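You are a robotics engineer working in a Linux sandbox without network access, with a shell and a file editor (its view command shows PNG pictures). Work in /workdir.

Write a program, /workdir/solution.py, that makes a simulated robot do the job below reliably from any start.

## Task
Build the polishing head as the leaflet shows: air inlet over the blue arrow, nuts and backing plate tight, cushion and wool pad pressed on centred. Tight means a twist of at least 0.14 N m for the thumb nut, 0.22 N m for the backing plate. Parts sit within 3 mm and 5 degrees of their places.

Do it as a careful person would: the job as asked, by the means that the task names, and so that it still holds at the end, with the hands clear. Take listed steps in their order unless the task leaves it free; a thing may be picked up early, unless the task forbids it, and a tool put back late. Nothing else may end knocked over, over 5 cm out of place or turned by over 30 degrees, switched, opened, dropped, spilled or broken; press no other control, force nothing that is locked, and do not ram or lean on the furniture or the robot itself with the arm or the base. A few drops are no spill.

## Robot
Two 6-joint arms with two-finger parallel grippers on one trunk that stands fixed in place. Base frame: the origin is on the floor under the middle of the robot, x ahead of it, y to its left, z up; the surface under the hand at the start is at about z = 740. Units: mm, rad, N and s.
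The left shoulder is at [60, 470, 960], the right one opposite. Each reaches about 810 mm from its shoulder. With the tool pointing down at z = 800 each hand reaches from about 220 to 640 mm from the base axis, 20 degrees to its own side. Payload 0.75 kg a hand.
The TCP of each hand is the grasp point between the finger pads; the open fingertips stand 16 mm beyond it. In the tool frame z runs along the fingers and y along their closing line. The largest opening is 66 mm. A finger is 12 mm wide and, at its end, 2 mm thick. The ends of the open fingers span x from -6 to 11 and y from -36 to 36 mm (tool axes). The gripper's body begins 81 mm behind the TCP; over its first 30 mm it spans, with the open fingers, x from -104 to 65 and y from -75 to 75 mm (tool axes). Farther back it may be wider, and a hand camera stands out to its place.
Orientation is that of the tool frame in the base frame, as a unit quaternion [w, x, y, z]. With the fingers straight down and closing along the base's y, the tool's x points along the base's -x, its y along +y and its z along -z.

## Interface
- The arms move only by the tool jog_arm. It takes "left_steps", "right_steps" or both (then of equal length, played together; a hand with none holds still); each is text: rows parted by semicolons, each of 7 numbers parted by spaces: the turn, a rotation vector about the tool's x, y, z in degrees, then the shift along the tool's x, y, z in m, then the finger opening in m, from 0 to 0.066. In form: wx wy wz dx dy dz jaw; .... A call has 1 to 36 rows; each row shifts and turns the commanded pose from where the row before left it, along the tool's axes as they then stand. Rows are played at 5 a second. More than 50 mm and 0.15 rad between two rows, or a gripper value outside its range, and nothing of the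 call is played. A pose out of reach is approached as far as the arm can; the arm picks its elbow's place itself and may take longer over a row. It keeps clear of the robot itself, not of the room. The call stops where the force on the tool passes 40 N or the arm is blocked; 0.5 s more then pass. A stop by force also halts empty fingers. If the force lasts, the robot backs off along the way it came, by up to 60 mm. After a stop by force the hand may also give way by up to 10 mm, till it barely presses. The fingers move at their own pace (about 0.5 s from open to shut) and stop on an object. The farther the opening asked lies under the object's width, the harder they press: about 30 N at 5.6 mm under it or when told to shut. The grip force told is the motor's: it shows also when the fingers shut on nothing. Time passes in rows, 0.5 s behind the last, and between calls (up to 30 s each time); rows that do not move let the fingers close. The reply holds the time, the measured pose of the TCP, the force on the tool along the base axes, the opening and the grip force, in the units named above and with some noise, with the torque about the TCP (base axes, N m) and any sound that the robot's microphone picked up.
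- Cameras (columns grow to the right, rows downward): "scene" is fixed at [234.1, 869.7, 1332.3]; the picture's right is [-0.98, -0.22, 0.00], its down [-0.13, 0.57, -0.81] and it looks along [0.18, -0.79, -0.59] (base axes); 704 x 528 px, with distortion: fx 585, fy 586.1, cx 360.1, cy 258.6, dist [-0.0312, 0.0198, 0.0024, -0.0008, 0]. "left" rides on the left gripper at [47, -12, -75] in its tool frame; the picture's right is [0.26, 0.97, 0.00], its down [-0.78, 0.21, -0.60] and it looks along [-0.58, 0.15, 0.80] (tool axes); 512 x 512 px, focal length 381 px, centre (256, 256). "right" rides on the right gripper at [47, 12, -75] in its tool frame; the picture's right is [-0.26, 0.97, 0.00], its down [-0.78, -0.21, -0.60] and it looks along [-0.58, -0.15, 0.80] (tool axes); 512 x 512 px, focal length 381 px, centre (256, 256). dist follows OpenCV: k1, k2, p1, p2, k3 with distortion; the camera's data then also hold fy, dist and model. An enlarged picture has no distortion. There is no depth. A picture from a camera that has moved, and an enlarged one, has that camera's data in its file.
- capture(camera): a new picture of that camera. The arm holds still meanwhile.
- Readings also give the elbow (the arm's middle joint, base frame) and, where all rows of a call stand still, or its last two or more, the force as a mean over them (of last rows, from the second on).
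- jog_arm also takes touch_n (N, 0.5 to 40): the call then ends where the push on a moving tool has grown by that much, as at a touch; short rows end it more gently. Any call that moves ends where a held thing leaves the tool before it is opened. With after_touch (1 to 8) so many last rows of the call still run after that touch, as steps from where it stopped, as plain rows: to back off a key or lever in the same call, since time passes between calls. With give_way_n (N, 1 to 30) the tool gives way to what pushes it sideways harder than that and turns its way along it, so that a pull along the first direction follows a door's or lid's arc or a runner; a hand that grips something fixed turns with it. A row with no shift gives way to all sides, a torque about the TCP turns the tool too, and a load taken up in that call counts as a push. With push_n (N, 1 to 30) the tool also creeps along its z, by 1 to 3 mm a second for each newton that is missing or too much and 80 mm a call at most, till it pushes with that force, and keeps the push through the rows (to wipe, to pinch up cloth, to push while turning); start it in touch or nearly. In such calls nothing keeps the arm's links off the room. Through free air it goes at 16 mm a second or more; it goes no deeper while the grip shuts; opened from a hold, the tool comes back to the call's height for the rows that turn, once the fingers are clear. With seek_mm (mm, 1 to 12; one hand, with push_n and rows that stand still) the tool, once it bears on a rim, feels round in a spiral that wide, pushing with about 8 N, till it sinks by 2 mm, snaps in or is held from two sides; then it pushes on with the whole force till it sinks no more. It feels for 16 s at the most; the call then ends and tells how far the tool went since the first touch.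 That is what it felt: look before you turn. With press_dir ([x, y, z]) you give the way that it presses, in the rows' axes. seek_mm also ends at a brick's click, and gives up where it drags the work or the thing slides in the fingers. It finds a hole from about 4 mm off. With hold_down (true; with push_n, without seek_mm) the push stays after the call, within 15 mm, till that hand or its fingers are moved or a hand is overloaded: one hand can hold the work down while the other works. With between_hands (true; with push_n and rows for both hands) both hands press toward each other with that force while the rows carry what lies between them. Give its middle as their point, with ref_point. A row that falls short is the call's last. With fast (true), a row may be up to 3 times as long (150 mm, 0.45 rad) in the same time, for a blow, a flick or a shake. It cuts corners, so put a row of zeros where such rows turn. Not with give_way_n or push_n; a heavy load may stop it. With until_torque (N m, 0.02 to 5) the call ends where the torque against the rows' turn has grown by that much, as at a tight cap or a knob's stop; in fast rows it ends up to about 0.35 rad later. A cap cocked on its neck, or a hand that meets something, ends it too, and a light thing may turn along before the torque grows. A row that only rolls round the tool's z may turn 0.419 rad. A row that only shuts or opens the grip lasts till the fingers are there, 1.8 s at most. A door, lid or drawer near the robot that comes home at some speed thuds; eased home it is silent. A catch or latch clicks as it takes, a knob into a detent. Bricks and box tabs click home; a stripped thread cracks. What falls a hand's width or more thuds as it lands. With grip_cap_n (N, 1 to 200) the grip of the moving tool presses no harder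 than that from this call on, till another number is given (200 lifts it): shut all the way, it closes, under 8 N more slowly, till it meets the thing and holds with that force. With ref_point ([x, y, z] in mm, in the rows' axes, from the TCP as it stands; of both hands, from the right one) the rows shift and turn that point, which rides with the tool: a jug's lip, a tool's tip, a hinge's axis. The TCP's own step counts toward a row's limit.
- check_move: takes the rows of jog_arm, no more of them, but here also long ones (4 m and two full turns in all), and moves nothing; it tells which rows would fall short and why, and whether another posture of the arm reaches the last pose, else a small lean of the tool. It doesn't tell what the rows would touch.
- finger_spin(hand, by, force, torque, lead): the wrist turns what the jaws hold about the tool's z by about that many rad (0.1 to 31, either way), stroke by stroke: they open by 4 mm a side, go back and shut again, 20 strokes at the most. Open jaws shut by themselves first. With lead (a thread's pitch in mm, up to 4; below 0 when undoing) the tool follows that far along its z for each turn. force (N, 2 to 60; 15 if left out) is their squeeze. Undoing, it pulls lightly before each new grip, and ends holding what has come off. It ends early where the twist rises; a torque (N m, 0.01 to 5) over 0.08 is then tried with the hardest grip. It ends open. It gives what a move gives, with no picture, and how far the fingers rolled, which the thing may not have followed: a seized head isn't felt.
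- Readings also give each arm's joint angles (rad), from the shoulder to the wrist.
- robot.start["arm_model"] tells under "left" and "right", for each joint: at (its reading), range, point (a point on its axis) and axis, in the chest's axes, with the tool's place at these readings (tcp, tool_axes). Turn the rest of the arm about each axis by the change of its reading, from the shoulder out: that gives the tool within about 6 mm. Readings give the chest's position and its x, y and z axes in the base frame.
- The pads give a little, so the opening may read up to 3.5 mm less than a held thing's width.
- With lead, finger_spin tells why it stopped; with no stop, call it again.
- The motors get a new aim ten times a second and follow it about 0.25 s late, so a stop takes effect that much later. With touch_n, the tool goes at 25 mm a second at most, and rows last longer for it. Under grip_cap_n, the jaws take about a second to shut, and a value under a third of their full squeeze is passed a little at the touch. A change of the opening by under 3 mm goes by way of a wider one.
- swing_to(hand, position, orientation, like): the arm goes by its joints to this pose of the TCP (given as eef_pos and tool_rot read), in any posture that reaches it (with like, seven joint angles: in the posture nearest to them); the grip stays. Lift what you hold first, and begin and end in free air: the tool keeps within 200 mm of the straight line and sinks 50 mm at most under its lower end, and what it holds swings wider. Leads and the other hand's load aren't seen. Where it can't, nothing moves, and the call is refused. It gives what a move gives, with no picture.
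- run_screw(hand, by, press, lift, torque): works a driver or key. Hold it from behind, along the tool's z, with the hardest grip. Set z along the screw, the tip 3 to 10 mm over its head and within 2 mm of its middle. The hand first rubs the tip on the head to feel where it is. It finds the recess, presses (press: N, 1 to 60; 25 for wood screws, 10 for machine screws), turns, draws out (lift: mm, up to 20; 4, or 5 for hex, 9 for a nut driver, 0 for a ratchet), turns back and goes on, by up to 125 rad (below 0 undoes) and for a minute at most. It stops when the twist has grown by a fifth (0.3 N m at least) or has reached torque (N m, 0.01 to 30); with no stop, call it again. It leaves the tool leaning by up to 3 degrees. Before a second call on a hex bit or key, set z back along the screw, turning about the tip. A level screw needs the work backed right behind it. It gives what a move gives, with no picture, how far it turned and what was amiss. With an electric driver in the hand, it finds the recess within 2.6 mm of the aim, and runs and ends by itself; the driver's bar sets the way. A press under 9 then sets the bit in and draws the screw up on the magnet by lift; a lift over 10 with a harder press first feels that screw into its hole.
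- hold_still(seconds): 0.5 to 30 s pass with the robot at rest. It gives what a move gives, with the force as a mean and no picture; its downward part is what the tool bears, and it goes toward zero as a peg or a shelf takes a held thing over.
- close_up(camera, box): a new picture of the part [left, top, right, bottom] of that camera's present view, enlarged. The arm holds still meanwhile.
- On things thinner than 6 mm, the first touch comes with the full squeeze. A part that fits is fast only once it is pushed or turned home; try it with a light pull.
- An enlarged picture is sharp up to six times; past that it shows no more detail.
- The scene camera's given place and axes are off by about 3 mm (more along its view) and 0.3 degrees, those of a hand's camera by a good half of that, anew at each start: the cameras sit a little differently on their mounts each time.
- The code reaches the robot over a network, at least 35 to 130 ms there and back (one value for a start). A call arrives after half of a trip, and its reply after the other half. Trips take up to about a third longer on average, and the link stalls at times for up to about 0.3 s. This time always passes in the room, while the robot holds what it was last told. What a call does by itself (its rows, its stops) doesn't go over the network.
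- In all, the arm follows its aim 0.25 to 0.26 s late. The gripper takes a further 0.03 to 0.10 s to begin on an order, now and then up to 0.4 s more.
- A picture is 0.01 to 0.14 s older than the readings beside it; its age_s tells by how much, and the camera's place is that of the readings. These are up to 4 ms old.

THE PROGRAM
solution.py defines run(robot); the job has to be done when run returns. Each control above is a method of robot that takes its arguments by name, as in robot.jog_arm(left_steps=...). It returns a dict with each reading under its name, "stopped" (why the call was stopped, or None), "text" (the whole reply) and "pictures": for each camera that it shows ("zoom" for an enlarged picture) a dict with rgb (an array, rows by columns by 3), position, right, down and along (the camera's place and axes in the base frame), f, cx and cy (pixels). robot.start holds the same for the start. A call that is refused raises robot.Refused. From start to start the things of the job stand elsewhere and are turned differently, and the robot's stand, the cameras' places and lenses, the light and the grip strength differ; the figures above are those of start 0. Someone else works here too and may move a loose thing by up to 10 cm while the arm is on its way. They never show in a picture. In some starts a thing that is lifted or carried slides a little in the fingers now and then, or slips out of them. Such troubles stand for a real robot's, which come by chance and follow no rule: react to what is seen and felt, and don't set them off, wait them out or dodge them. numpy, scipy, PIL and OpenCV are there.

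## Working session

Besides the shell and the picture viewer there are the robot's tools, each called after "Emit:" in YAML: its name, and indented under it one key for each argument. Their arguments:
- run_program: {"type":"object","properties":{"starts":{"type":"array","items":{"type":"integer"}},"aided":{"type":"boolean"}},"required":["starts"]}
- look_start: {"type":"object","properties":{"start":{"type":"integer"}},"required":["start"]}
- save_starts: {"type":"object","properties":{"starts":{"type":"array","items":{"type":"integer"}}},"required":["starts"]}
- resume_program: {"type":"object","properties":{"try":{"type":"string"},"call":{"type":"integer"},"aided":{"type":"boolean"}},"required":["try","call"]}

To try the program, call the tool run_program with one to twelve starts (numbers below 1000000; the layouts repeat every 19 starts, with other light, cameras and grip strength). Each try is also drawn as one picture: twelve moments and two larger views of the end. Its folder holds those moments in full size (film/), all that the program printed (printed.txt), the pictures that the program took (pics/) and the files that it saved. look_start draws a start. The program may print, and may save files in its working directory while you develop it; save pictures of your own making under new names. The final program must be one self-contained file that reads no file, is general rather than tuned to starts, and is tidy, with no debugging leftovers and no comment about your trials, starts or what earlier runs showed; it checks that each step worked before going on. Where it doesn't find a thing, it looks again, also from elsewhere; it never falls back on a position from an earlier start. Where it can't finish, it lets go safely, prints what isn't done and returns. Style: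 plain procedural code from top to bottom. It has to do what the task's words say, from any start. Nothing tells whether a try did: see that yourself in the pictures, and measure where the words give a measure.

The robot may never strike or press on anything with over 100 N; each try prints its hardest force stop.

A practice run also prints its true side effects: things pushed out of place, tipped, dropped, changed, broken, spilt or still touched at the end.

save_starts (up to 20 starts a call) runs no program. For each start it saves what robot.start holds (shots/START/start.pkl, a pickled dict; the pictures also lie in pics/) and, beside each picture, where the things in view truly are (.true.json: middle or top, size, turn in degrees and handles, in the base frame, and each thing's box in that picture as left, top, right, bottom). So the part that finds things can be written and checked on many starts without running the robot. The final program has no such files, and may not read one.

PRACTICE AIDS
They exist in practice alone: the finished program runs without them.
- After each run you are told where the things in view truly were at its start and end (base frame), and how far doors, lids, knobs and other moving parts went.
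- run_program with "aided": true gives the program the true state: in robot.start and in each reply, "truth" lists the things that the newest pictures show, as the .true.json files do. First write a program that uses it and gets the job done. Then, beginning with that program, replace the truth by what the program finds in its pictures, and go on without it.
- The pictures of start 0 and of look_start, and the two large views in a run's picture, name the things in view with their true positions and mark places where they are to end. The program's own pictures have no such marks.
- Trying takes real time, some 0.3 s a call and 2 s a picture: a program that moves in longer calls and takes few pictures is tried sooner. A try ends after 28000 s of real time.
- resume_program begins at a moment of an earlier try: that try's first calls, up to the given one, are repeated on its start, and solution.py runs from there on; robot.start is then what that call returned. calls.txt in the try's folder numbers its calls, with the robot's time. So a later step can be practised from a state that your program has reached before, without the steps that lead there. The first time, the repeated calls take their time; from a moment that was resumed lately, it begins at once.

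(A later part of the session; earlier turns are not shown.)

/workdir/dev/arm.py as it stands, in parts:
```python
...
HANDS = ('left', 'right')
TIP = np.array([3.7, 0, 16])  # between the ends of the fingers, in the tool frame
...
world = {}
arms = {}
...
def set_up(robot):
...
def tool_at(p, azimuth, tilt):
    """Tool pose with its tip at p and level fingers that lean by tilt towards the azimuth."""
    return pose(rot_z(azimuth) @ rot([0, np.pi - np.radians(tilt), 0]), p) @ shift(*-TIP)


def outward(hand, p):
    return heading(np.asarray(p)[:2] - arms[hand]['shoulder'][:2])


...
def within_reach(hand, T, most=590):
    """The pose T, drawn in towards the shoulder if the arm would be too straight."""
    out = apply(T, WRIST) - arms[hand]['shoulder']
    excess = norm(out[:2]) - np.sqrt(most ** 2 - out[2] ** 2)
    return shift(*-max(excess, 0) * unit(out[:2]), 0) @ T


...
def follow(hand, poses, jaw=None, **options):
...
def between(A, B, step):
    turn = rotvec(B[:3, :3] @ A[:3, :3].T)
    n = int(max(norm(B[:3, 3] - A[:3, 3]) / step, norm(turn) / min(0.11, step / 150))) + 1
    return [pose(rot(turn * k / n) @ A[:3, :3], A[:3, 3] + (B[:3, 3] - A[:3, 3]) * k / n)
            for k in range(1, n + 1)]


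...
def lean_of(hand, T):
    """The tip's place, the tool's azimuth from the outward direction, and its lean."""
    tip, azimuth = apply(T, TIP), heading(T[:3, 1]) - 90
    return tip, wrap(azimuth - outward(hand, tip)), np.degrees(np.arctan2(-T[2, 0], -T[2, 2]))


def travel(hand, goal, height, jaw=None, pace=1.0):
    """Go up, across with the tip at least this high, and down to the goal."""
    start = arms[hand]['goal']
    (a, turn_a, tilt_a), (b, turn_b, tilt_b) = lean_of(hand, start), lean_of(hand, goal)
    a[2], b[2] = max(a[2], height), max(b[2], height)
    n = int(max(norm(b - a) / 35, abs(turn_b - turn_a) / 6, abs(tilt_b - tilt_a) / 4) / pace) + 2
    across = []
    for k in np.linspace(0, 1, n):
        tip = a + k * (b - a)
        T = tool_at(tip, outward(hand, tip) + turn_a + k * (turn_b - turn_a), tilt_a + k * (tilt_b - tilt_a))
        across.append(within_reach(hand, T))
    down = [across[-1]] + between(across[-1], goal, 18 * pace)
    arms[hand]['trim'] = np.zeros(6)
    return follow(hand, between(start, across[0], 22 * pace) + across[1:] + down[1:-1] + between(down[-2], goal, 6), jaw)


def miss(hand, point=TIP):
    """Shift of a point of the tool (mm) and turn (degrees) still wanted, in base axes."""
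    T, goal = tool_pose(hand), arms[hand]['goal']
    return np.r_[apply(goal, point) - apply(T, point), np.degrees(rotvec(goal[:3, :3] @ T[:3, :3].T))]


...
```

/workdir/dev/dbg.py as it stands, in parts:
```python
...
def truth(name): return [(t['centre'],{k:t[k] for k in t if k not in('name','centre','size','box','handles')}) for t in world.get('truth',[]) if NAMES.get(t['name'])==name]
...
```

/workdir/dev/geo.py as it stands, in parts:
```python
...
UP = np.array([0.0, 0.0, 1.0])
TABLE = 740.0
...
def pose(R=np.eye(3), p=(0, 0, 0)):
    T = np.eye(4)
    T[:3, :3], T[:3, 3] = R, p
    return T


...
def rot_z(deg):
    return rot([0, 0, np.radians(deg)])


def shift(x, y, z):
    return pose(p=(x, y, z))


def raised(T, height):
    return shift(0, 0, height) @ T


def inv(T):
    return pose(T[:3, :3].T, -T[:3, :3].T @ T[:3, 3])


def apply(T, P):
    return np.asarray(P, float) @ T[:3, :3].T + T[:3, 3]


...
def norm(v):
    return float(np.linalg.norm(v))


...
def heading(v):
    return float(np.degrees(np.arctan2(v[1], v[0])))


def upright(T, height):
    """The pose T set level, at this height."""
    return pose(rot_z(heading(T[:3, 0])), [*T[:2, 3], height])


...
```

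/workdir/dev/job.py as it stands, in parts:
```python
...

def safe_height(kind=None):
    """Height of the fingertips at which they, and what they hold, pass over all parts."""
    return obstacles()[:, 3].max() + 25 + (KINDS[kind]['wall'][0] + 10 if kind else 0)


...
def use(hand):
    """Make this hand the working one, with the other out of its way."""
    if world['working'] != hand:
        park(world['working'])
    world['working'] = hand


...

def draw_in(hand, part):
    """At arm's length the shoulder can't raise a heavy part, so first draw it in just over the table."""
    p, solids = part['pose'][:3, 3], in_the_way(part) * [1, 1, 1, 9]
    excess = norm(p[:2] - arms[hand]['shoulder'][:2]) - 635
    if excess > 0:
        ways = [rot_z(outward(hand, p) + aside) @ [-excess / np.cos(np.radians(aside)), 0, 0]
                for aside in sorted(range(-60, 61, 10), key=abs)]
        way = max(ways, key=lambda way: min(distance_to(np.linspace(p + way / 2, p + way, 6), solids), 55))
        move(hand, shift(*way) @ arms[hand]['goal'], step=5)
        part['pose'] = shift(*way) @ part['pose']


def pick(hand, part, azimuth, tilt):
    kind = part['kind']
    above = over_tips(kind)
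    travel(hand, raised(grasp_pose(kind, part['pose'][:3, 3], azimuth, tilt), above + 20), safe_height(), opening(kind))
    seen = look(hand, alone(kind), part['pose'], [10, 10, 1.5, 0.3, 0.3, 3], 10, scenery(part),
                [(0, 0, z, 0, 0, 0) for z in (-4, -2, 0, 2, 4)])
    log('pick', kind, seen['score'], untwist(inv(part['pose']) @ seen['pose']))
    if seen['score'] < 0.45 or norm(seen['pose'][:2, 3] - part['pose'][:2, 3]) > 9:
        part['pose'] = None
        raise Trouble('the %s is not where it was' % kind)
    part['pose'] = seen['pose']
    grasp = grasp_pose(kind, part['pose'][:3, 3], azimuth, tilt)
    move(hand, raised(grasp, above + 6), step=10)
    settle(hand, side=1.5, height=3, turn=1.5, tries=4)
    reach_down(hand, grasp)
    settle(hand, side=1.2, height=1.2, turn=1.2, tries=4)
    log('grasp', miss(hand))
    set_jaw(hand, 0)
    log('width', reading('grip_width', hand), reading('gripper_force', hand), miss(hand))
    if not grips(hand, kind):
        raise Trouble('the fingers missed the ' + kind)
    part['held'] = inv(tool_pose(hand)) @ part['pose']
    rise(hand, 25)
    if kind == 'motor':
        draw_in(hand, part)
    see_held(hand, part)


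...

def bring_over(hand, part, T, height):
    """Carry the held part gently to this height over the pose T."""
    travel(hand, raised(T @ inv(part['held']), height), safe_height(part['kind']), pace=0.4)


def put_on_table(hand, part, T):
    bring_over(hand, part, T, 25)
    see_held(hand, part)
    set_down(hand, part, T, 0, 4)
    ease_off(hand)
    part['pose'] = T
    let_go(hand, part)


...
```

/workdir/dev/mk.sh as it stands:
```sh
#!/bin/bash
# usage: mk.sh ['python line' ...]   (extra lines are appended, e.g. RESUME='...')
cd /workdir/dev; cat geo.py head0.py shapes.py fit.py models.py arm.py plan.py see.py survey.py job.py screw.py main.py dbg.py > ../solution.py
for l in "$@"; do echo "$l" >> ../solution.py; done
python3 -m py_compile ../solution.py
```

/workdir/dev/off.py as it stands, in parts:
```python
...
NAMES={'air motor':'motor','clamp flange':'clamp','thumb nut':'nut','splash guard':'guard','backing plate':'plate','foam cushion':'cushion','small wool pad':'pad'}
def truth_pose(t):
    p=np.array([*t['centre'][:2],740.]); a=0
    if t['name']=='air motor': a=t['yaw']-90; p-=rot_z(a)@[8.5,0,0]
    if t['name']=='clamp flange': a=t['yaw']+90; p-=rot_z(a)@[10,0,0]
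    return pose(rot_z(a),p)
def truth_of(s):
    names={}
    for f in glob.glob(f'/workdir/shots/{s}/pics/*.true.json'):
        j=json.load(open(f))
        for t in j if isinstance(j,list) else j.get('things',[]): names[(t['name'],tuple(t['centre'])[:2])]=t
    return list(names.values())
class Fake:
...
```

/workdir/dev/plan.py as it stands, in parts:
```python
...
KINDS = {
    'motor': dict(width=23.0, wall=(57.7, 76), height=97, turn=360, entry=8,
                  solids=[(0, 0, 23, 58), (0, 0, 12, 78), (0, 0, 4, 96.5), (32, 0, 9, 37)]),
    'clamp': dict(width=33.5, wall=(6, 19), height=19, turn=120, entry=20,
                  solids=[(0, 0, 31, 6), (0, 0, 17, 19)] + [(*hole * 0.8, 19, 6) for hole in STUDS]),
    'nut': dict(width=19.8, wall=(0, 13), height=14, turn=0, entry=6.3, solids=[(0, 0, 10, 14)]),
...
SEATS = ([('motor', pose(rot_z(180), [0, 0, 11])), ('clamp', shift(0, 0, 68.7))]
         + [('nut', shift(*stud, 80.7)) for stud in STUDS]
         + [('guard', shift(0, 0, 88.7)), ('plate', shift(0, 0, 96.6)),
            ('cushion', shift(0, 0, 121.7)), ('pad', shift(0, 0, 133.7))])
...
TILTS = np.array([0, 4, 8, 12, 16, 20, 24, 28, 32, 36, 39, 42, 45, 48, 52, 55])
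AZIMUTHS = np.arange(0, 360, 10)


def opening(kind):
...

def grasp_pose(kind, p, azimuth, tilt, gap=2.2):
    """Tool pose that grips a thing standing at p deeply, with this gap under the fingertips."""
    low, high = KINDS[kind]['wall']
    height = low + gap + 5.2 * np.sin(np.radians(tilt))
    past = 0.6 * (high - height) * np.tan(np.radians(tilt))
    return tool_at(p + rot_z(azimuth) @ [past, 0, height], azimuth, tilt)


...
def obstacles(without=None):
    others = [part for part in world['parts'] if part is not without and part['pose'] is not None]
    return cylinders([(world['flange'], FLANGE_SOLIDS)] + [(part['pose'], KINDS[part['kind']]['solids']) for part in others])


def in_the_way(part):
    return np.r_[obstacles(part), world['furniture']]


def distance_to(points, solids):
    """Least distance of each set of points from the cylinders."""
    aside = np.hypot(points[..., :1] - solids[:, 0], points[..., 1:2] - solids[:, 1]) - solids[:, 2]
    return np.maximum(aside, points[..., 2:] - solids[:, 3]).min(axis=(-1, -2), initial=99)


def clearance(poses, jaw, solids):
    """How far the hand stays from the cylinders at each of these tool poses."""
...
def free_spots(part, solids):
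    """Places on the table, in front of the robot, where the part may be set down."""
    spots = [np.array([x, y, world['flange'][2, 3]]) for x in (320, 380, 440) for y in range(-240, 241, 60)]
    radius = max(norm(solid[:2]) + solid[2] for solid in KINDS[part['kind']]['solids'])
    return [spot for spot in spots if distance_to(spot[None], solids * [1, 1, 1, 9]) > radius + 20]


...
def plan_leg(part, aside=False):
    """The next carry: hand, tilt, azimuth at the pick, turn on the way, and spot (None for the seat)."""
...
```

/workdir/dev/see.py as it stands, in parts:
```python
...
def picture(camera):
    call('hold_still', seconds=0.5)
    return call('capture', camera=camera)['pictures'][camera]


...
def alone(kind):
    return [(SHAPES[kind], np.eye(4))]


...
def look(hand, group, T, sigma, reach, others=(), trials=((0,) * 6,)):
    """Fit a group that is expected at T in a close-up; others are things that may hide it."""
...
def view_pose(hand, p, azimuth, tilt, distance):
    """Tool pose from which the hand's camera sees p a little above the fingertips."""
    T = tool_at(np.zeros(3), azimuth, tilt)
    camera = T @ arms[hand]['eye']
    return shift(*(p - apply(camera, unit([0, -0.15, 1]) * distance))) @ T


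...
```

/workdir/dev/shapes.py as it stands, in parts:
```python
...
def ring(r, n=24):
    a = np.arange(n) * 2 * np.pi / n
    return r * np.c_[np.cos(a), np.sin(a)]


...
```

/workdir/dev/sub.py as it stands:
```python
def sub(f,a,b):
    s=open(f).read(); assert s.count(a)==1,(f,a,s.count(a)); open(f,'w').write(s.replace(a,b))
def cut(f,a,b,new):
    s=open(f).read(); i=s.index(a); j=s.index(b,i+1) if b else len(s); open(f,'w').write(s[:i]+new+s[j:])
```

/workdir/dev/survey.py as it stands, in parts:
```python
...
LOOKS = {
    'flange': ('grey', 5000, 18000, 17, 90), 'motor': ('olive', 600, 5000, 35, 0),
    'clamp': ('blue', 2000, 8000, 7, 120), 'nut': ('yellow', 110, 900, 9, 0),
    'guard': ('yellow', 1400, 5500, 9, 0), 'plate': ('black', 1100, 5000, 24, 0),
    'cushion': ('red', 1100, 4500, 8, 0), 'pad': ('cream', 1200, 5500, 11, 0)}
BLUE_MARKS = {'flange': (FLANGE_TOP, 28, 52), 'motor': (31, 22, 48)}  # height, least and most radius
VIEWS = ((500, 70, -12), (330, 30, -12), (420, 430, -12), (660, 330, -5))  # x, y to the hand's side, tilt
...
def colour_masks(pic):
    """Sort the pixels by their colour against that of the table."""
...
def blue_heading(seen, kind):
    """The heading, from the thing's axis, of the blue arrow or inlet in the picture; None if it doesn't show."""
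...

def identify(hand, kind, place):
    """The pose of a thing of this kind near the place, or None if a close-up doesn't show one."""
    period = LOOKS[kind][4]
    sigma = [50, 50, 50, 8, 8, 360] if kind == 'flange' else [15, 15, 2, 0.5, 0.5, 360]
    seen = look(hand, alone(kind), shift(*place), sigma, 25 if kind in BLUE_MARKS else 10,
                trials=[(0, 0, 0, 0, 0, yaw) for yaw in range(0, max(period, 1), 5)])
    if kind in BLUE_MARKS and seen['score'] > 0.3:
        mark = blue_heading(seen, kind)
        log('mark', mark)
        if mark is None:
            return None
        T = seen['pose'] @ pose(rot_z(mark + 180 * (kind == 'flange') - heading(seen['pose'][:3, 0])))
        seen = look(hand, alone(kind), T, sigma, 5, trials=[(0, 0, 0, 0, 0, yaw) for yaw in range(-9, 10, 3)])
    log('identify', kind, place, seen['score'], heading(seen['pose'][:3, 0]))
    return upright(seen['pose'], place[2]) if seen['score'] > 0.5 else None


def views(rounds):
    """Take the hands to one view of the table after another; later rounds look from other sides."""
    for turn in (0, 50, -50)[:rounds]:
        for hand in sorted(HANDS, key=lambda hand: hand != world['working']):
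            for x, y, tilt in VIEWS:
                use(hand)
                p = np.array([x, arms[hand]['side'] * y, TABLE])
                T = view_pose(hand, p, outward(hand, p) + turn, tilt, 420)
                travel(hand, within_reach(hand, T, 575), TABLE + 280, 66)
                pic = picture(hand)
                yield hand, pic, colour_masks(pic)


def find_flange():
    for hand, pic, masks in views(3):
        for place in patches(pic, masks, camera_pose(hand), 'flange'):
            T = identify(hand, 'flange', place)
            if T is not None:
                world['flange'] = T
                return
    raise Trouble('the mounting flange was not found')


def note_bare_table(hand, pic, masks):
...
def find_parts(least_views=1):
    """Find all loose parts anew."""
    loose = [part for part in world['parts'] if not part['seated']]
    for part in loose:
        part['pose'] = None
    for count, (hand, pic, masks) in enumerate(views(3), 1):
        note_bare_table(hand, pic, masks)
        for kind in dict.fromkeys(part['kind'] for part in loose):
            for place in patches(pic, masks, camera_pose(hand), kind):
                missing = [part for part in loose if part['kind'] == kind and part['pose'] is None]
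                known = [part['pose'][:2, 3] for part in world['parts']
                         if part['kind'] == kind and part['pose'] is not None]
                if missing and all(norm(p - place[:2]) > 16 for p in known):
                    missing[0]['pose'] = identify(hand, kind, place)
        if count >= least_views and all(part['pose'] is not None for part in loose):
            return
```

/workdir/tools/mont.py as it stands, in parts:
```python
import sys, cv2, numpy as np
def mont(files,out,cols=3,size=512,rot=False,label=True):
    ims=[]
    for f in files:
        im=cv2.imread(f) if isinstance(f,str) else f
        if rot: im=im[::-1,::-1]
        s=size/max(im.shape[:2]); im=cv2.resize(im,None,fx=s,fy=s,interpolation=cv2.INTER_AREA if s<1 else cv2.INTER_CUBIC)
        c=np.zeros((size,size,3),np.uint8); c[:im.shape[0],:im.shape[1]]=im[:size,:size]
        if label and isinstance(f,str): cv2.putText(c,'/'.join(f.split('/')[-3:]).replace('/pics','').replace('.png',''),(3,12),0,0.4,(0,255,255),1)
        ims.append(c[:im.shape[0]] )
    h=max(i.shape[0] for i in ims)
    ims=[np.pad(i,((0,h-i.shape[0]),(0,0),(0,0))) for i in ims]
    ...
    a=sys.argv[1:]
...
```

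Emit:
resume_program:
  try: "036_start35"
  call: 129
  aided: true

```text
start 35: the program ran to its end; ended at 213 s after 33 calls; force stops 0; side effects: ph motor is still touched; picture: runs/037_start35/film.png
truly, at the start (base frame, mm): air motor middle [640.0, 243.0, 788.0], turned -134.0 degrees; clamp flange middle [526.0, 147.0, 749.0], turned -84.0 degrees; splash guard middle [645.0, 99.0, 748.0], turned -122.0 degrees; thumb nut middle [407.0, 49.0, 747.0], turned -70.0 degrees; thumb nut middle [381.0, -287.0, 747.0], turned -37.0 degrees; thumb nut middle [400.0, -171.0, 747.0], turned 105.0 degrees; backing plate middle [502.0, 44.0, 755.0], turned -101.0 degrees; foam cushion middle [491.0, -336.0, 746.0], turned -63.0 degrees; small wool pad middle [508.0, -242.0, 749.0], turned 80.0 degrees; mounting flange middle [490.0, -80.0, 786.0], turned -90.0 degrees
truly, at the end (base frame, mm): air motor middle [622.0, 252.0, 863.0], turned -133.0 degrees; clamp flange middle [526.0, 147.0, 749.0], turned -84.0 degrees; splash guard middle [645.0, 99.0, 748.0], turned -122.0 degrees; thumb nut middle [407.0, 49.0, 747.0], turned -70.0 degrees; thumb nut middle [381.0, -287.0, 747.0], turned -37.0 degrees; thumb nut middle [400.0, -171.0, 747.0], turned 105.0 degrees; backing plate middle [502.0, 44.0, 755.0], turned -101.0 degrees; foam cushion middle [491.0, -336.0, 746.0], turned -63.0 degrees; small wool pad middle [508.0, -242.0, 749.0], turned 80.0 degrees; oil can middle [825.0, 380.0, 833.0], turned -80.0 degrees; mounting flange middle [490.0, -80.0, 786.0], turned -90.0 degrees
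{'hand': 'left', 'tilt': np.int64(20), 'azimuth': np.int64(330), 'turn': np.int64(0), 'spot': array([320.  , -60.  , 741.76]), 'cost': np.float64(7.107741498882286)}
start tip [645. 240. 818.] r 627 q [ 21.4  52.6  51.5   2.   57.2 -10.6] lag [  1. -50.  -0. -15. -11.  10.] F [2.6, -1.1, -6.9] miss [ 3. -2. 11.]
up tip [645. 239. 829.] r 627 q [ 21.4  52.2  50.2   2.   59.1 -10.7] lag [  1. -56.   6. -16. -14.  13.] F [0.9, 0.1, -7.0] miss [ 2. -1. 12.]
up tip [645. 240. 842.] r 627 q [ 21.4  50.9  50.2   1.9  60.1 -10.4] lag [  1. -45. -12. -16.  -1.  10.] F [1.5, -0.3, -8.6] miss [ 3. -2. 11.]
up tip [645. 241. 854.] r 627 q [21.4 50.5 48.5  1.4 62.2 -9.7] lag [  1. -48.  -6.  -8.  -7.  -1.] F [1.9, -0.6, -6.9] miss [ 2. -3. 11.]
up tip [646. 241. 866.] r 628 q [21.4 50.3 46.7  1.3 64.3 -9.6] lag [  0. -52.   1.  -8. -10.   0.] F [1.2, -0.7, -6.0] miss [ 1. -2. 11.]
up tip [646. 240. 877.] r 628 q [21.4 49.9 45.2  1.3 66.1 -9.5] lag [  1. -52.  -1.  -9.  -8.   2.] F [1.5, -0.6, -7.2] miss [ 1. -2. 12.]
up tip [646. 241. 889.] r 627 q [21.4 49.5 43.7  1.3 68.  -9.5] lag [  0. -49.  -8. -10.  -5.   3.] F [1.3, -0.8, -7.9] miss [ 2. -2. 12.]
up tip [647. 240. 902.] r 629 q [21.4 49.4 41.5  1.3 70.  -9.2] lag [  1. -49.  -6. -11.  -0.   1.] F [6.4, -2.5, -5.5] miss [ 0. -2. 11.]
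up tip [647. 240. 917.] r 629 q [21.4 49.2 39.1  1.3 72.4 -9.2] lag [  0. -43.  -7. -11.   0.   2.] F [5.3, -2.0, -5.7] miss [ 0. -2.  8.]
up tip [647. 241. 932.] r 629 q [21.4 49.4 36.   1.  75.2 -8.7] lag [  1. -13.  -3.  -6.  -5.  -3.] F [-5.1, 2.1, -5.7] miss [-0. -3.  5.]
the left arm was stopped: stopped in row 4 (left hand): the arm was blocked; the commanded pose is now the measured one
stop tip [630. 247. 877.] r 611 q [21.4 49.2 46.   1.2 70.4 -8.7] lag [0. 0. 0. 0. 0. 0.] F [2.0, -0.4, -2.2] miss [0. 0. 0.]
```

```bash
cd /workdir/runs/036_start37; python3 /workdir/tools/mont.py /tmp/m1.png 3 400 fit101.jpg fit104.jpg fit109.jpg fit095.jpg fit101.jpg fit103.jpg; ls pics | wc -l; cat printed.txt | head; ls /workdir/tools /workdir/pics | head -40
```

```text
296
Setback: the left arm was stopped: stopped in row 5 (left hand): the held thing left the tool; the commanded pose is now the measured one
Setback: the right arm was stopped: stopped in row 12 (right hand): the held thing left the tool; the commanded pose is now the measured one
Setback: the pad does not cling
Setback: the pad does not cling
Setback: the pad does not cling
Setback: the pad does not cling
Gave up, as the pad does not cling. Not done: press on the pad.
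/workdir/pics:

/workdir/tools:
ev.py
mont.py
rect.py
tw.py
```

View /tmp/m1.png

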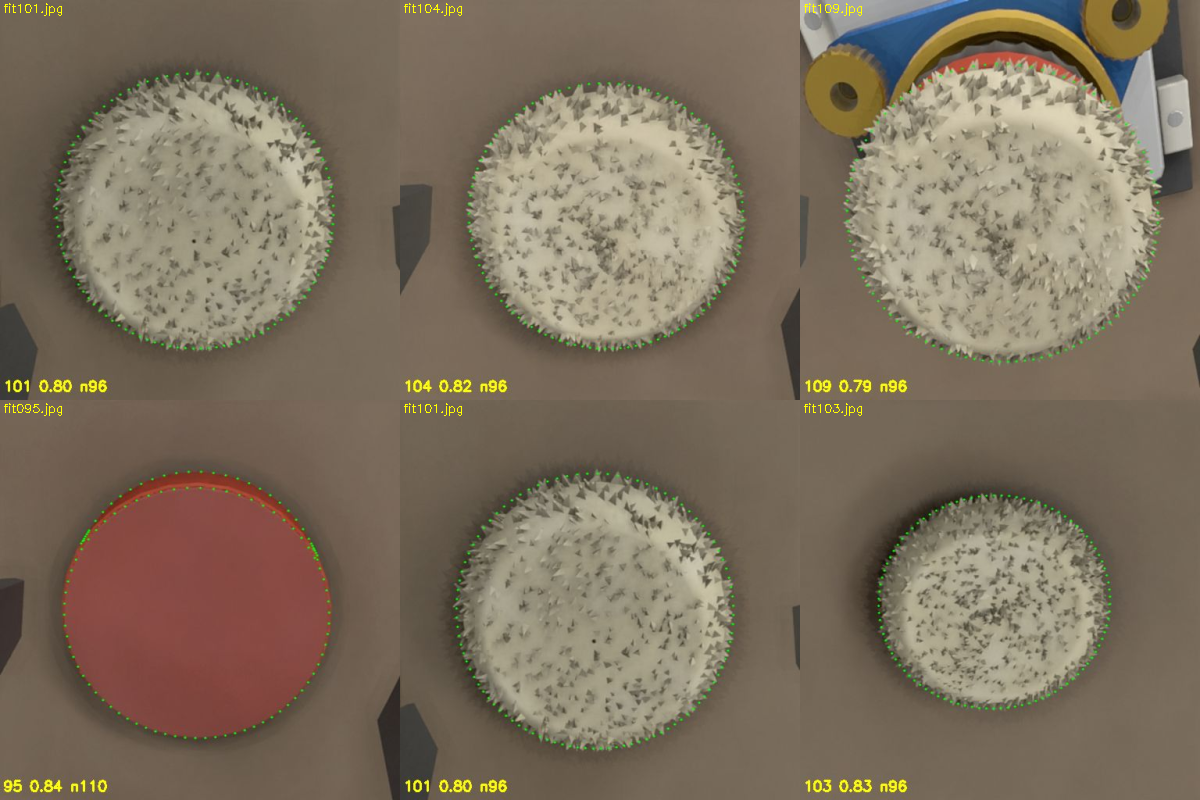

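```bash
cd /workdir/dev; cat sub.py off.py plantest.py
```

```text
def sub(f,a,b):
    s=open(f).read(); assert s.count(a)==1,(f,a,s.count(a)); open(f,'w').write(s.replace(a,b))
def cut(f,a,b,new):
    s=open(f).read(); i=s.index(a); j=s.index(b,i+1) if b else len(s); open(f,'w').write(s[:i]+new+s[j:])
import sys,json,pickle,glob,time
for f in('geo','head0','shapes','fit','models','arm','plan'): exec(open('/workdir/dev/%s.py'%f).read())
_v=open('/workdir/dev/vis.py').read(); exec(_v[_v.index('def overlay'):])
NAMES={'air motor':'motor','clamp flange':'clamp','thumb nut':'nut','splash guard':'guard','backing plate':'plate','foam cushion':'cushion','small wool pad':'pad'}
def truth_pose(t):
    p=np.array([*t['centre'][:2],740.]); a=0
    if t['name']=='air motor': a=t['yaw']-90; p-=rot_z(a)@[8.5,0,0]
    if t['name']=='clamp flange': a=t['yaw']+90; p-=rot_z(a)@[10,0,0]
    return pose(rot_z(a),p)
def truth_of(s):
    names={}
    for f in glob.glob(f'/workdir/shots/{s}/pics/*.true.json'):
        j=json.load(open(f))
        for t in j if isinstance(j,list) else j.get('things',[]): names[(t['name'],tuple(t['centre'])[:2])]=t
    return list(names.values())
class Fake:
    def __init__(s,n): s.start=pickle.load(open(f'/workdir/shots/{n}/start.pkl','rb'))
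exec(open('/workdir/dev/off.py').read())
for s in range(19):
    set_up(Fake(s)); TR=truth_of(s); F=[t for t in TR if t['name']=='mounting flange'][0]['centre']
    pool=[t for t in TR if t['name'] in NAMES]; parts=[]
    for k,seat in SEATS:
        t=[t for t in pool if NAMES[t['name']]==k][0]; pool.remove(t); parts.append(dict(kind=k,seat=seat,pose=truth_pose(t),seated=False))
    world.update(flange=shift(F[0],F[1],740),parts=parts,furniture=np.zeros((0,4)),working='left'); out=[]
    for p in parts:
        o=p['kind'][:3]+':'
        for _ in range(4):
            l=plan_leg(p); o+='%s%d'%(l['hand'][0],l['tilt'])+('!%d'%l['cost'] if l['cost']>14 else '')
            if l['spot'] is None: break
            p['pose']=pose(rot_z(heading(p['pose'][:3,0])+l['turn']),l['spot'])
        p['pose']=world['flange']@p['seat']; out.append(o)
        if p is parts[4]:
            for n in parts[2:5]: n['pose']=raised(n['pose'],-6)
            for n in parts[2:5]: h,t,a,b=plan_strokes(n); out.append('[%s%d/%d]'%(h[0],t,b-a))
        if p['kind']=='plate': p['pose']=raised(p['pose'],-5); h,t,a,b=plan_strokes(p); out.append('[%s%d/%d]'%(h[0],t,b-a))
    print(s,int(F[1]),' '.join(out))
```

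```bash
cd /workdir/dev
python3 - <<'E'
exec(open('sub.py').read())
cut('arm.py','def travel(','def miss(','''def way_across(hand, start, goal, pace):
    """Tool poses from start to goal, with the tip on a straight line and the wrist turning the way that it can."""
    (a, turn_a, tilt_a), (b, turn_b, tilt_b) = lean_of(hand, start), lean_of(hand, goal)
    n = int(max(norm((b - a)[:2]) / 35, abs(turn_b - turn_a) / 6, abs(tilt_b - tilt_a) / 4) / pace) + 2
    return [tool_at(tip, outward(hand, tip) + turn, tilt) for tip, turn, tilt
            in zip(np.linspace(a, b, n), np.linspace(turn_a, turn_b, n), np.linspace(tilt_a, tilt_b, n))]


def go_by(hand, way, goal, jaw=None, pace=1.0):
    """Go through the poses of the way and then to the goal, slowing down at the end."""
    poses = [arms[hand]['goal']]
    for T in way:
        poses += between(poses[-1], within_reach(hand, T), (22 if len(poses) == 1 else 50) * pace)
    poses += between(poses[-1], goal, 18 * pace)
    arms[hand]['trim'] = np.zeros(6)
    follow(hand, poses[1:-1] + between(poses[-2], goal, 6), jaw)


def travel(hand, goal, height, jaw=None):
    """Go up, across with the tip at least this high, and down to the goal."""
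    ends = [raised(T, max(0, height - apply(T, TIP)[2])) for T in (arms[hand]['goal'], goal)]
    go_by(hand, way_across(hand, *ends, 1.0), goal, jaw)


''')
cut('job.py','def draw_in(','def pick(','''def draw_in(hand, part):
    """At arm's length the shoulder can't raise the motor, so first draw it in just over the table."""
    way = plan_drawing_in(hand, part)
    log('draw in', way[-1:])
    if len(way):
        follow(hand, [shift(*step) @ arms[hand]['goal'] for step in way])
        part['pose'] = shift(*way[-1]) @ part['pose']


''')
cut('job.py','def bring_over(','def put_on_table(','''def bring_over(hand, part, T, height):
    """Carry the held part gently, and no higher than it takes, to this height over the pose T."""
    goal = raised(T @ inv(part['held']), height)
    go_by(hand, plan_carry(part, way_across(hand, arms[hand]['goal'], goal, 0.4)), goal, pace=0.4)


''')
sub('job.py','''def safe_height(kind=None):
    """Height of the fingertips at which they, and what they hold, pass over all parts."""
    return obstacles()[:, 3].max() + 25 + (KINDS[kind]['wall'][0] + 10 if kind else 0)
''','''def safe_height():
    """Height of the fingertips at which they pass over all parts."""
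    return obstacles()[:, 3].max() + 25
''')
sub('plan.py','''    radius = max(norm(solid[:2]) + solid[2] for solid in KINDS[part['kind']]['solids'])
    return [spot for spot in spots if distance_to(spot[None], solids * [1, 1, 1, 9]) > radius + 20]
''','''    return [spot for spot in spots if distance_to(spot[None], solids * [1, 1, 1, 9]) > radius_of(part) + 20]
''')
sub('plan.py','''def grasp_pose(''','''def radius_of(part):
    return max(norm(solid[:2]) + solid[2] for solid in KINDS[part['kind']]['solids'])


def grasp_pose(''')
sub('plan.py','''AZIMUTHS = np.arange(0, 360, 10)
''','''AZIMUTHS = np.arange(0, 360, 10)
LIFTING_REACH = 580  # how far out a shoulder can raise the motor
''')
open('plan.py','a').write('''

def plan_carry(part, way):
    """The tool poses of the way, each raised so that the hand and the held part clear what stands there."""
    solids, levels = obstacles(part), TABLE + np.arange(45, 260, 5)
    places = np.array([(T @ part['held'])[:3, 3] for T in way])
    poses = np.array([[raised(T, level - place[2]) for level in levels] for T, place in zip(way, places)])
    under = distance_to((poses @ part['held'])[..., None, :3, 3], solids + [0, 0, radius_of(part) + 10, 0])
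    need = levels[((under > 18) & (clearance(poses, KINDS[part['kind']]['width'], solids) > 15)).argmax(axis=1)]
    need[[0, -1]] = np.maximum(need[[0, -1]], places[[0, -1], 2])
    apart = np.abs(np.arange(len(way)) - np.arange(len(way))[:, None])
    heights = (need - 12 * np.maximum(apart - 1, 0)).max(axis=1)
    return [raised(T, height - place[2]) for T, height, place in zip(way, heights, places)]


def plan_drawing_in(hand, part):
    """Shifts that take the held motor to where it can be lifted; none if it is there, or if no way is free."""
    p, solids, shoulder = part['pose'][:3, 3], in_the_way(part), arms[hand]['shoulder']
    if norm((p - shoulder)[:2]) < LIFTING_REACH + 5:
        return []
    outline = apply(part['pose'], [[*corner, 0] for corner in (*ring(27, 8), (41, 0))])
    best, best_worth = [], 0
    for aside in range(-20, 21, 2):
        end = (shoulder + rot_z(outward(hand, p) + aside) @ [LIFTING_REACH, 0, 0] - p) * [1, 1, 0]
        k = np.linspace(0, 1, int(norm(end) / 5) + 3)[1:, None]
        for bow in (0, 0.4, -0.4, 0.8, -0.8):
            way = k * end + bow * k * (1 - k) * np.cross(UP, end)
            poses = np.array([shift(*step) @ part['pose'] @ inv(part['held']) for step in way[1::2]])
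            room = np.minimum(distance_to(outline + way[1::2, None], solids), clearance(poses, 23, solids))
            worth = min(room.min(), 15) + np.minimum(room, 25).mean() - 0.03 * norm(end) * (1 + bow ** 2)
            if room.min() > 3 and worth > best_worth:
                best, best_worth = way, worth
    return best
''')
E
cat > /tmp/dt.py <<'E'
exec(open('/workdir/dev/off.py').read())
def log(*a): pass
for s in range(19):
    set_up(Fake(s)); TR=truth_of(s); F=[t for t in TR if t['name']=='mounting flange'][0]['centre']
    pool=[t for t in TR if t['name'] in NAMES]; parts=[]
    for k,seat in SEATS:
        t=[t for t in pool if NAMES[t['name']]==k][0]; pool.remove(t); parts.append(dict(kind=k,seat=seat,pose=truth_pose(t),seated=False))
    world.update(flange=shift(F[0],F[1],740),parts=parts,furniture=np.zeros((0,4)),working='left'); o='%d F%d '%(s,F[1])
    p=parts[0]
    for _ in range(4):
        l=plan_leg(p); h=l['hand']; G=grasp_pose('motor',p['pose'][:3,3],l['azimuth'],l['tilt']); p['held']=inv(G)@p['pose']
        r=lambda x:norm((x-arms[h]['shoulder'])[:2])
        t0=time.time(); w=plan_drawing_in(h,p); o+=' | %s%d %s r%.0f'%(h[0],l['tilt'],p['pose'][:2,3].round(),r(p['pose'][:3,3]))
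        if len(w):
            outline=apply(p['pose'],[[*c,0] for c in (*ring(27,8),(41,0))])
            o+=' draw %s room %.0f %.1fs'%(w[-1][:2].round(),distance_to(outline+w[:,None],in_the_way(p)).min(),time.time()-t0); p['pose']=shift(*w[-1])@p['pose']
        T=world['flange']@p['seat'] if l['spot'] is None else pose(rot_z(heading(p['pose'][:3,0])+l['turn']),l['spot'])
        t0=time.time(); way=plan_carry(p,way_across(h,raised(p['pose']@inv(p['held']),25),raised(T@inv(p['held']),28),0.4)); P=np.array([(A@p['held'])[:3,3] for A in way])
        up=np.diff(P[:,2])>1
        o+=' ->r%.0f top %.0f climb r<=%.0f %.1fs'%(r(T[:3,3]),P[:,2].max()-740,max([r(x) for x in P[1:][up]],default=0),time.time()-t0)
        if l['spot'] is None: break
        p['pose']=T
    print(o)
E
python3 /tmp/dt.py
```

```text
0 F170  | l4 [602. 292.] r571 ->r524 top 110 climb r<=561 0.1s
1 F-80  | r12 [334.  11.] r553 ->r581 top 110 climb r<=557 0.2s
2 F-80  | r8 [ 497. -216.] r505 ->r580 top 110 climb r<=519 0.0s
3 F120  | l36 [623.  79.] r685 draw [-45. 129.] room 8 0.2s ->r554 top 110 climb r<=573 0.1s
4 F170  | l0 [344. 202.] r390 ->r524 top 110 climb r<=438 0.1s
5 F20  | l20 [293. 246.] r324 ->r623 top 110 climb r<=510 0.1s
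6 F120  | l12 [609. 251.] r591 draw [-10.   4.] room 54 0.2s ->r554 top 110 climb r<=569 0.0s
7 F120  | l4 [433. 242.] r438 ->r554 top 110 climb r<=456 0.1s
8 F70  | r39 [585. -66.] r663 draw [-42. -83.] room 25 0.2s ->r700 top 110 climb r<=591 0.1s | l12 [320. 180.] r390 ->r587 top 110 climb r<=484 0.0s
9 F120  | l4 [414. 356.] r372 ->r555 top 110 climb r<=461 0.1s
10 F120  | l4 [348.  62.] r500 ->r555 top 110 climb r<=512 0.0s
11 F70  | l12 [359.  62.] r506 ->r587 top 110 climb r<=531 0.1s
12 F70  | l12 [339.  87.] r473 ->r587 top 110 climb r<=516 0.0s
13 F20  | l24 [417. 283.] r403 ->r622 top 110 climb r<=523 0.1s
14 F70  | l12 [353. 119.] r458 ->r587 top 110 climb r<=496 0.1s
15 F120  | l0 [473. 284.] r453 ->r554 top 110 climb r<=484 0.2s
16 F-80  | l24 [646. 237.] r631 draw [-47.  19.] room 74 0.2s ->r590 top 50 climb r<=548 0.1s | r8 [320. -60.] r485 ->r580 top 110 climb r<=526 0.0s
17 F170  | l0 [341.  95.] r469 ->r524 top 110 climb r<=484 0.1s
18 F170  | l0 [373. 413.] r318 ->r524 top 110 climb r<=423 0.0s
```

```bash
cd /workdir; sed -n '127,175p' runs/036_start22/log.txt | grep -v "^ *fit" | cut -c1-120; ls runs/036_start22/pics | head -5; grep -n capture runs/036_start22/calls.txt | sed -n '11,20p' | tr '\n' ' '; ls runs/036_start22/pics | grep -v json | sed -n '46,75p' | tr '\n' ' '
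```

```text
257 mark None
258 identify clamp [401.12 360.16 741.66] 0.18 62.94
260 identify nut [390.6  293.41 741.66] 0.88 -6.0
261 identify nut [294.35 -43.98 741.66] 0.0 0.0
262 identify cushion [519.07 -64.9  741.66] 0.86 11.86
263 identify pad [ 534.77 -181.01  741.66] 0.71 1.98
268 identify nut [297.88 -45.35 741.66] 0.82 -4.82
269 identify nut [ 455.37 -219.97  741.66] 0.9 1.31
275 identify motor [649.56 671.79 741.66] 0.0 -0.0
276 identify clamp [382.87 372.32 741.66] 0.73 62.79
278 identify guard [742.97 378.37 741.66] 0.96 -9.98
279 identify plate [605.95 280.48 741.66] 0.73 4.07
293 identify motor [348.26   6.48 741.66] 0.0 -0.0
294 mark None
298 identify motor [197.77  60.84 741.66] 0.0 -0.0
300 mark None
305 identify motor [ 406.36 -273.16  741.66] 0.0 -0.0
310 identify motor [ 525.15 -477.47  741.66] 0.09 -0.12
311 identify motor [ 816.77 -166.17  741.66] 0.09 -10.57
313 identify motor [ 832.63 -491.26  741.66] 0.2 -0.35
313 MISSING motor [([633.0, 184.0, 788.0], {'yaw': 156.0, 'tilt': 0, 'foot_top_z': [740.0, 837.0]})]
313 TROUBLE the motor was not found
315 STEP 19 put on the clamp calls 252 cpu 18
319 LEG clamp {'hand': 'left', 'tilt': np.int64(0), 'azimuth': np.int64(0), 'turn': np.int64(300), 'spot': None, 'cost':
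324 pick clamp 0.76 [ 0.72 -0.39  0.87  0.19 -0.25  0.08]
328    reach [ 1.86 -1.18  1.5   0.08 -0.28 -0.17] [-2.1, 0.0, 1.9]
328    reach [-1.93 -0.67 -0.02  0.07  0.75 -0.06] [-0.7, 0.9, 1.1]
329    reach [-0.06 -0.05  0.41  0.06  0.19 -0.07] [-0.9, 0.9, 1.2]
000_left.json
000_left.png
000_right.json
000_right.png
000_scene.json
131:131 180.9 s capture 188:188 255.6 s capture 203:203 266.7 s capture 210:210 273.6 s capture 221:221 282.4 s capture 225:225 291.5 s capture 232:232 297.2 s capture 239:239 304.1 s capture 244:244 308.8 s capture 157_right.png 162_zoom.png 180_zoom.png 220_left.png 222_zoom.png 224_zoom.png 226_zoom.png 228_zoom.png 230_zoom.png 232_zoom.png 235_left.png 238_zoom.png 240_zoom.png 243_left.png 245_zoom.png 247_zoom.png 249_zoom.png 251_zoom.png 255_left.png 259_right.png 261_zoom.png 263_zoom.png 266_right.png 269_zoom.png 271_zoom.png 274_right.png 276_zoom.png 279_right.png 281_zoom.png 283_zoom.png 
```

```bash
cd /workdir/runs/036_start22/pics; python3 /workdir/tools/mont.py /tmp/m1.png 4 380 220_left.png 222_zoom.png 235_left.png 243_left.png 255_left.png 259_right.png 263_zoom.png 269_zoom.png
```

```text
(no output)
```

View /tmp/m1.png

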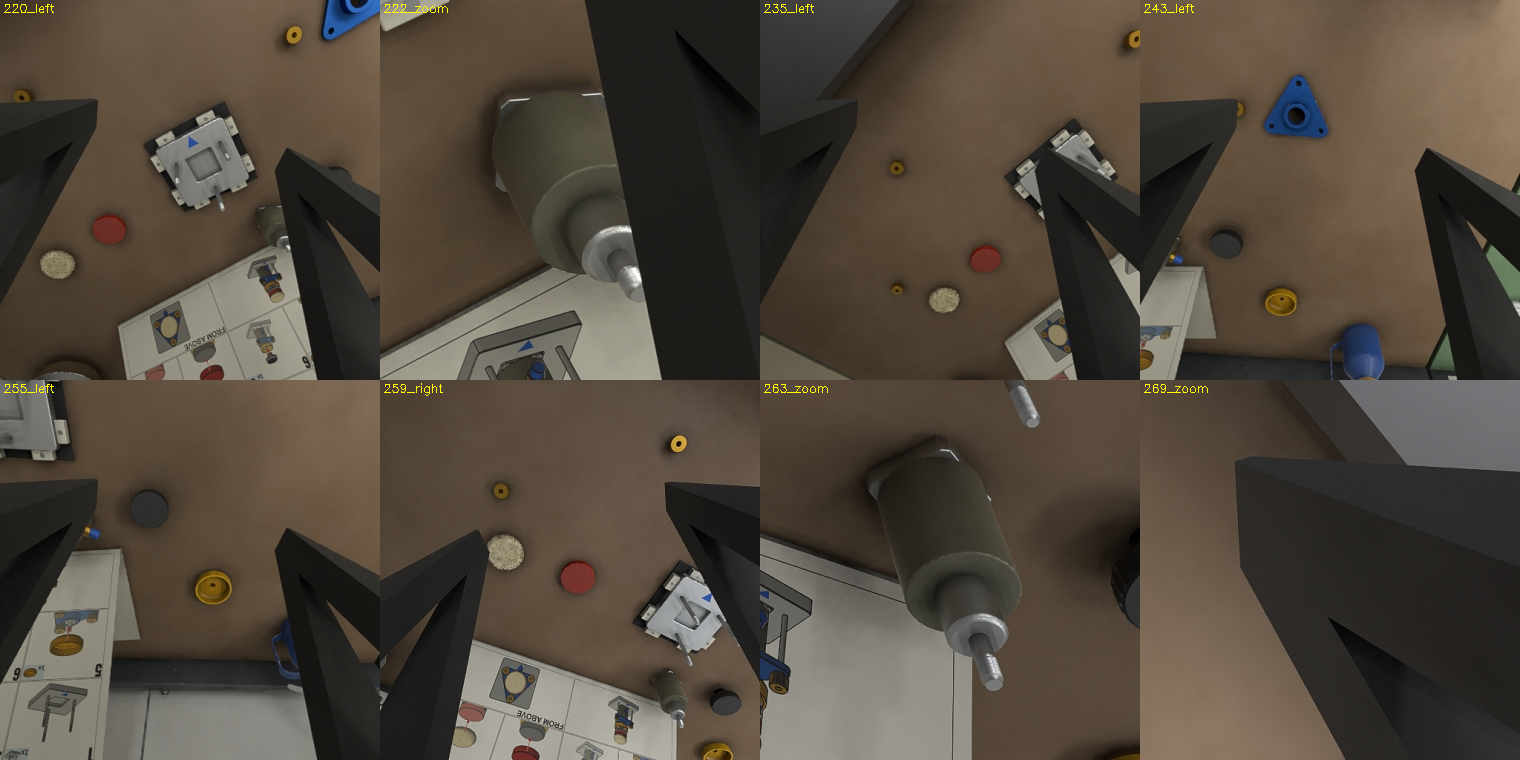

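```bash
cd /workdir/dev; python3 - <<'E'
exec(open('sub.py').read())
cut('survey.py','def identify(','def find_flange(','''def identify(hand, kind, place):
    """The pose of a thing of this kind near the place, or None if a close-up doesn't show one for sure."""
    period = LOOKS[kind][4]
    sigma = [50, 50, 50, 8, 8, 360] if kind == 'flange' else [15, 15, 2, 0.5, 0.5, 360]
    seen = look(hand, alone(kind), shift(*place), sigma, 25 if kind in BLUE_MARKS else 10,
                trials=[(0, 0, 0, 0, 0, yaw) for yaw in range(0, max(period, 1), 5)])
    if seen['score'] > 0.3 and all(norm(place - other) > 30 for other in world['doubts']):
        world['doubts'].append(place)
    if kind in BLUE_MARKS and seen['score'] > 0.3:
        mark = blue_heading(seen, kind)
        log('mark', mark)
        if mark is None:
            return None
        T = seen['pose'] @ pose(rot_z(mark + 180 * (kind == 'flange') - heading(seen['pose'][:3, 0])))
        seen = look(hand, alone(kind), T, sigma, 5, trials=[(0, 0, 0, 0, 0, yaw) for yaw in range(-9, 10, 3)])
    log('identify', kind, place, seen['score'], heading(seen['pose'][:3, 0]))
    if seen['score'] <= 0.5:
        return None
    world['doubts'] = [other for other in world['doubts'] if norm(place - other) > 30]
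    return upright(seen['pose'], place[2])


def view(hand, p, turn, tilt):
    use(hand)
    travel(hand, within_reach(hand, view_pose(hand, p, outward(hand, p) + turn, tilt, 420), 575), TABLE + 280, 66)
    pic = picture(hand)
    return hand, pic, colour_masks(pic)


def views():
    """One view of the table after another, then of the doubtful places; later rounds look from other sides."""
    for turn in (0, 50, -50):
        world['doubts'] = []
        for hand in sorted(HANDS, key=lambda hand: hand != world['working']):
            for x, y, tilt in VIEWS:
                yield view(hand, np.array([x, arms[hand]['side'] * y, TABLE]), turn, tilt)
        for p in world['doubts'][:3]:
            yield view('left' if p[1] > 0 else 'right', p, turn, -15)


''')
sub('survey.py','in views(3):','in views():')
sub('survey.py','enumerate(views(3), 1)','enumerate(views(), 1)')
E
cat > x2.py <<'E'
def run_down(part): pass
def tighten(part): pass
SEATS[-2:]=[(k,raised(T,4.9)) for k,T in SEATS[-2:]]
E
cat >> dbg.py <<'E'
_find_parts=find_parts
def find_parts(*a):
    _find_parts(*a)
    for p in world['parts']:
        if p['pose'] is None: log('MISSING',p['kind'],truth(p['kind']))
E
./mk.sh
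```

```text
(no output)
```

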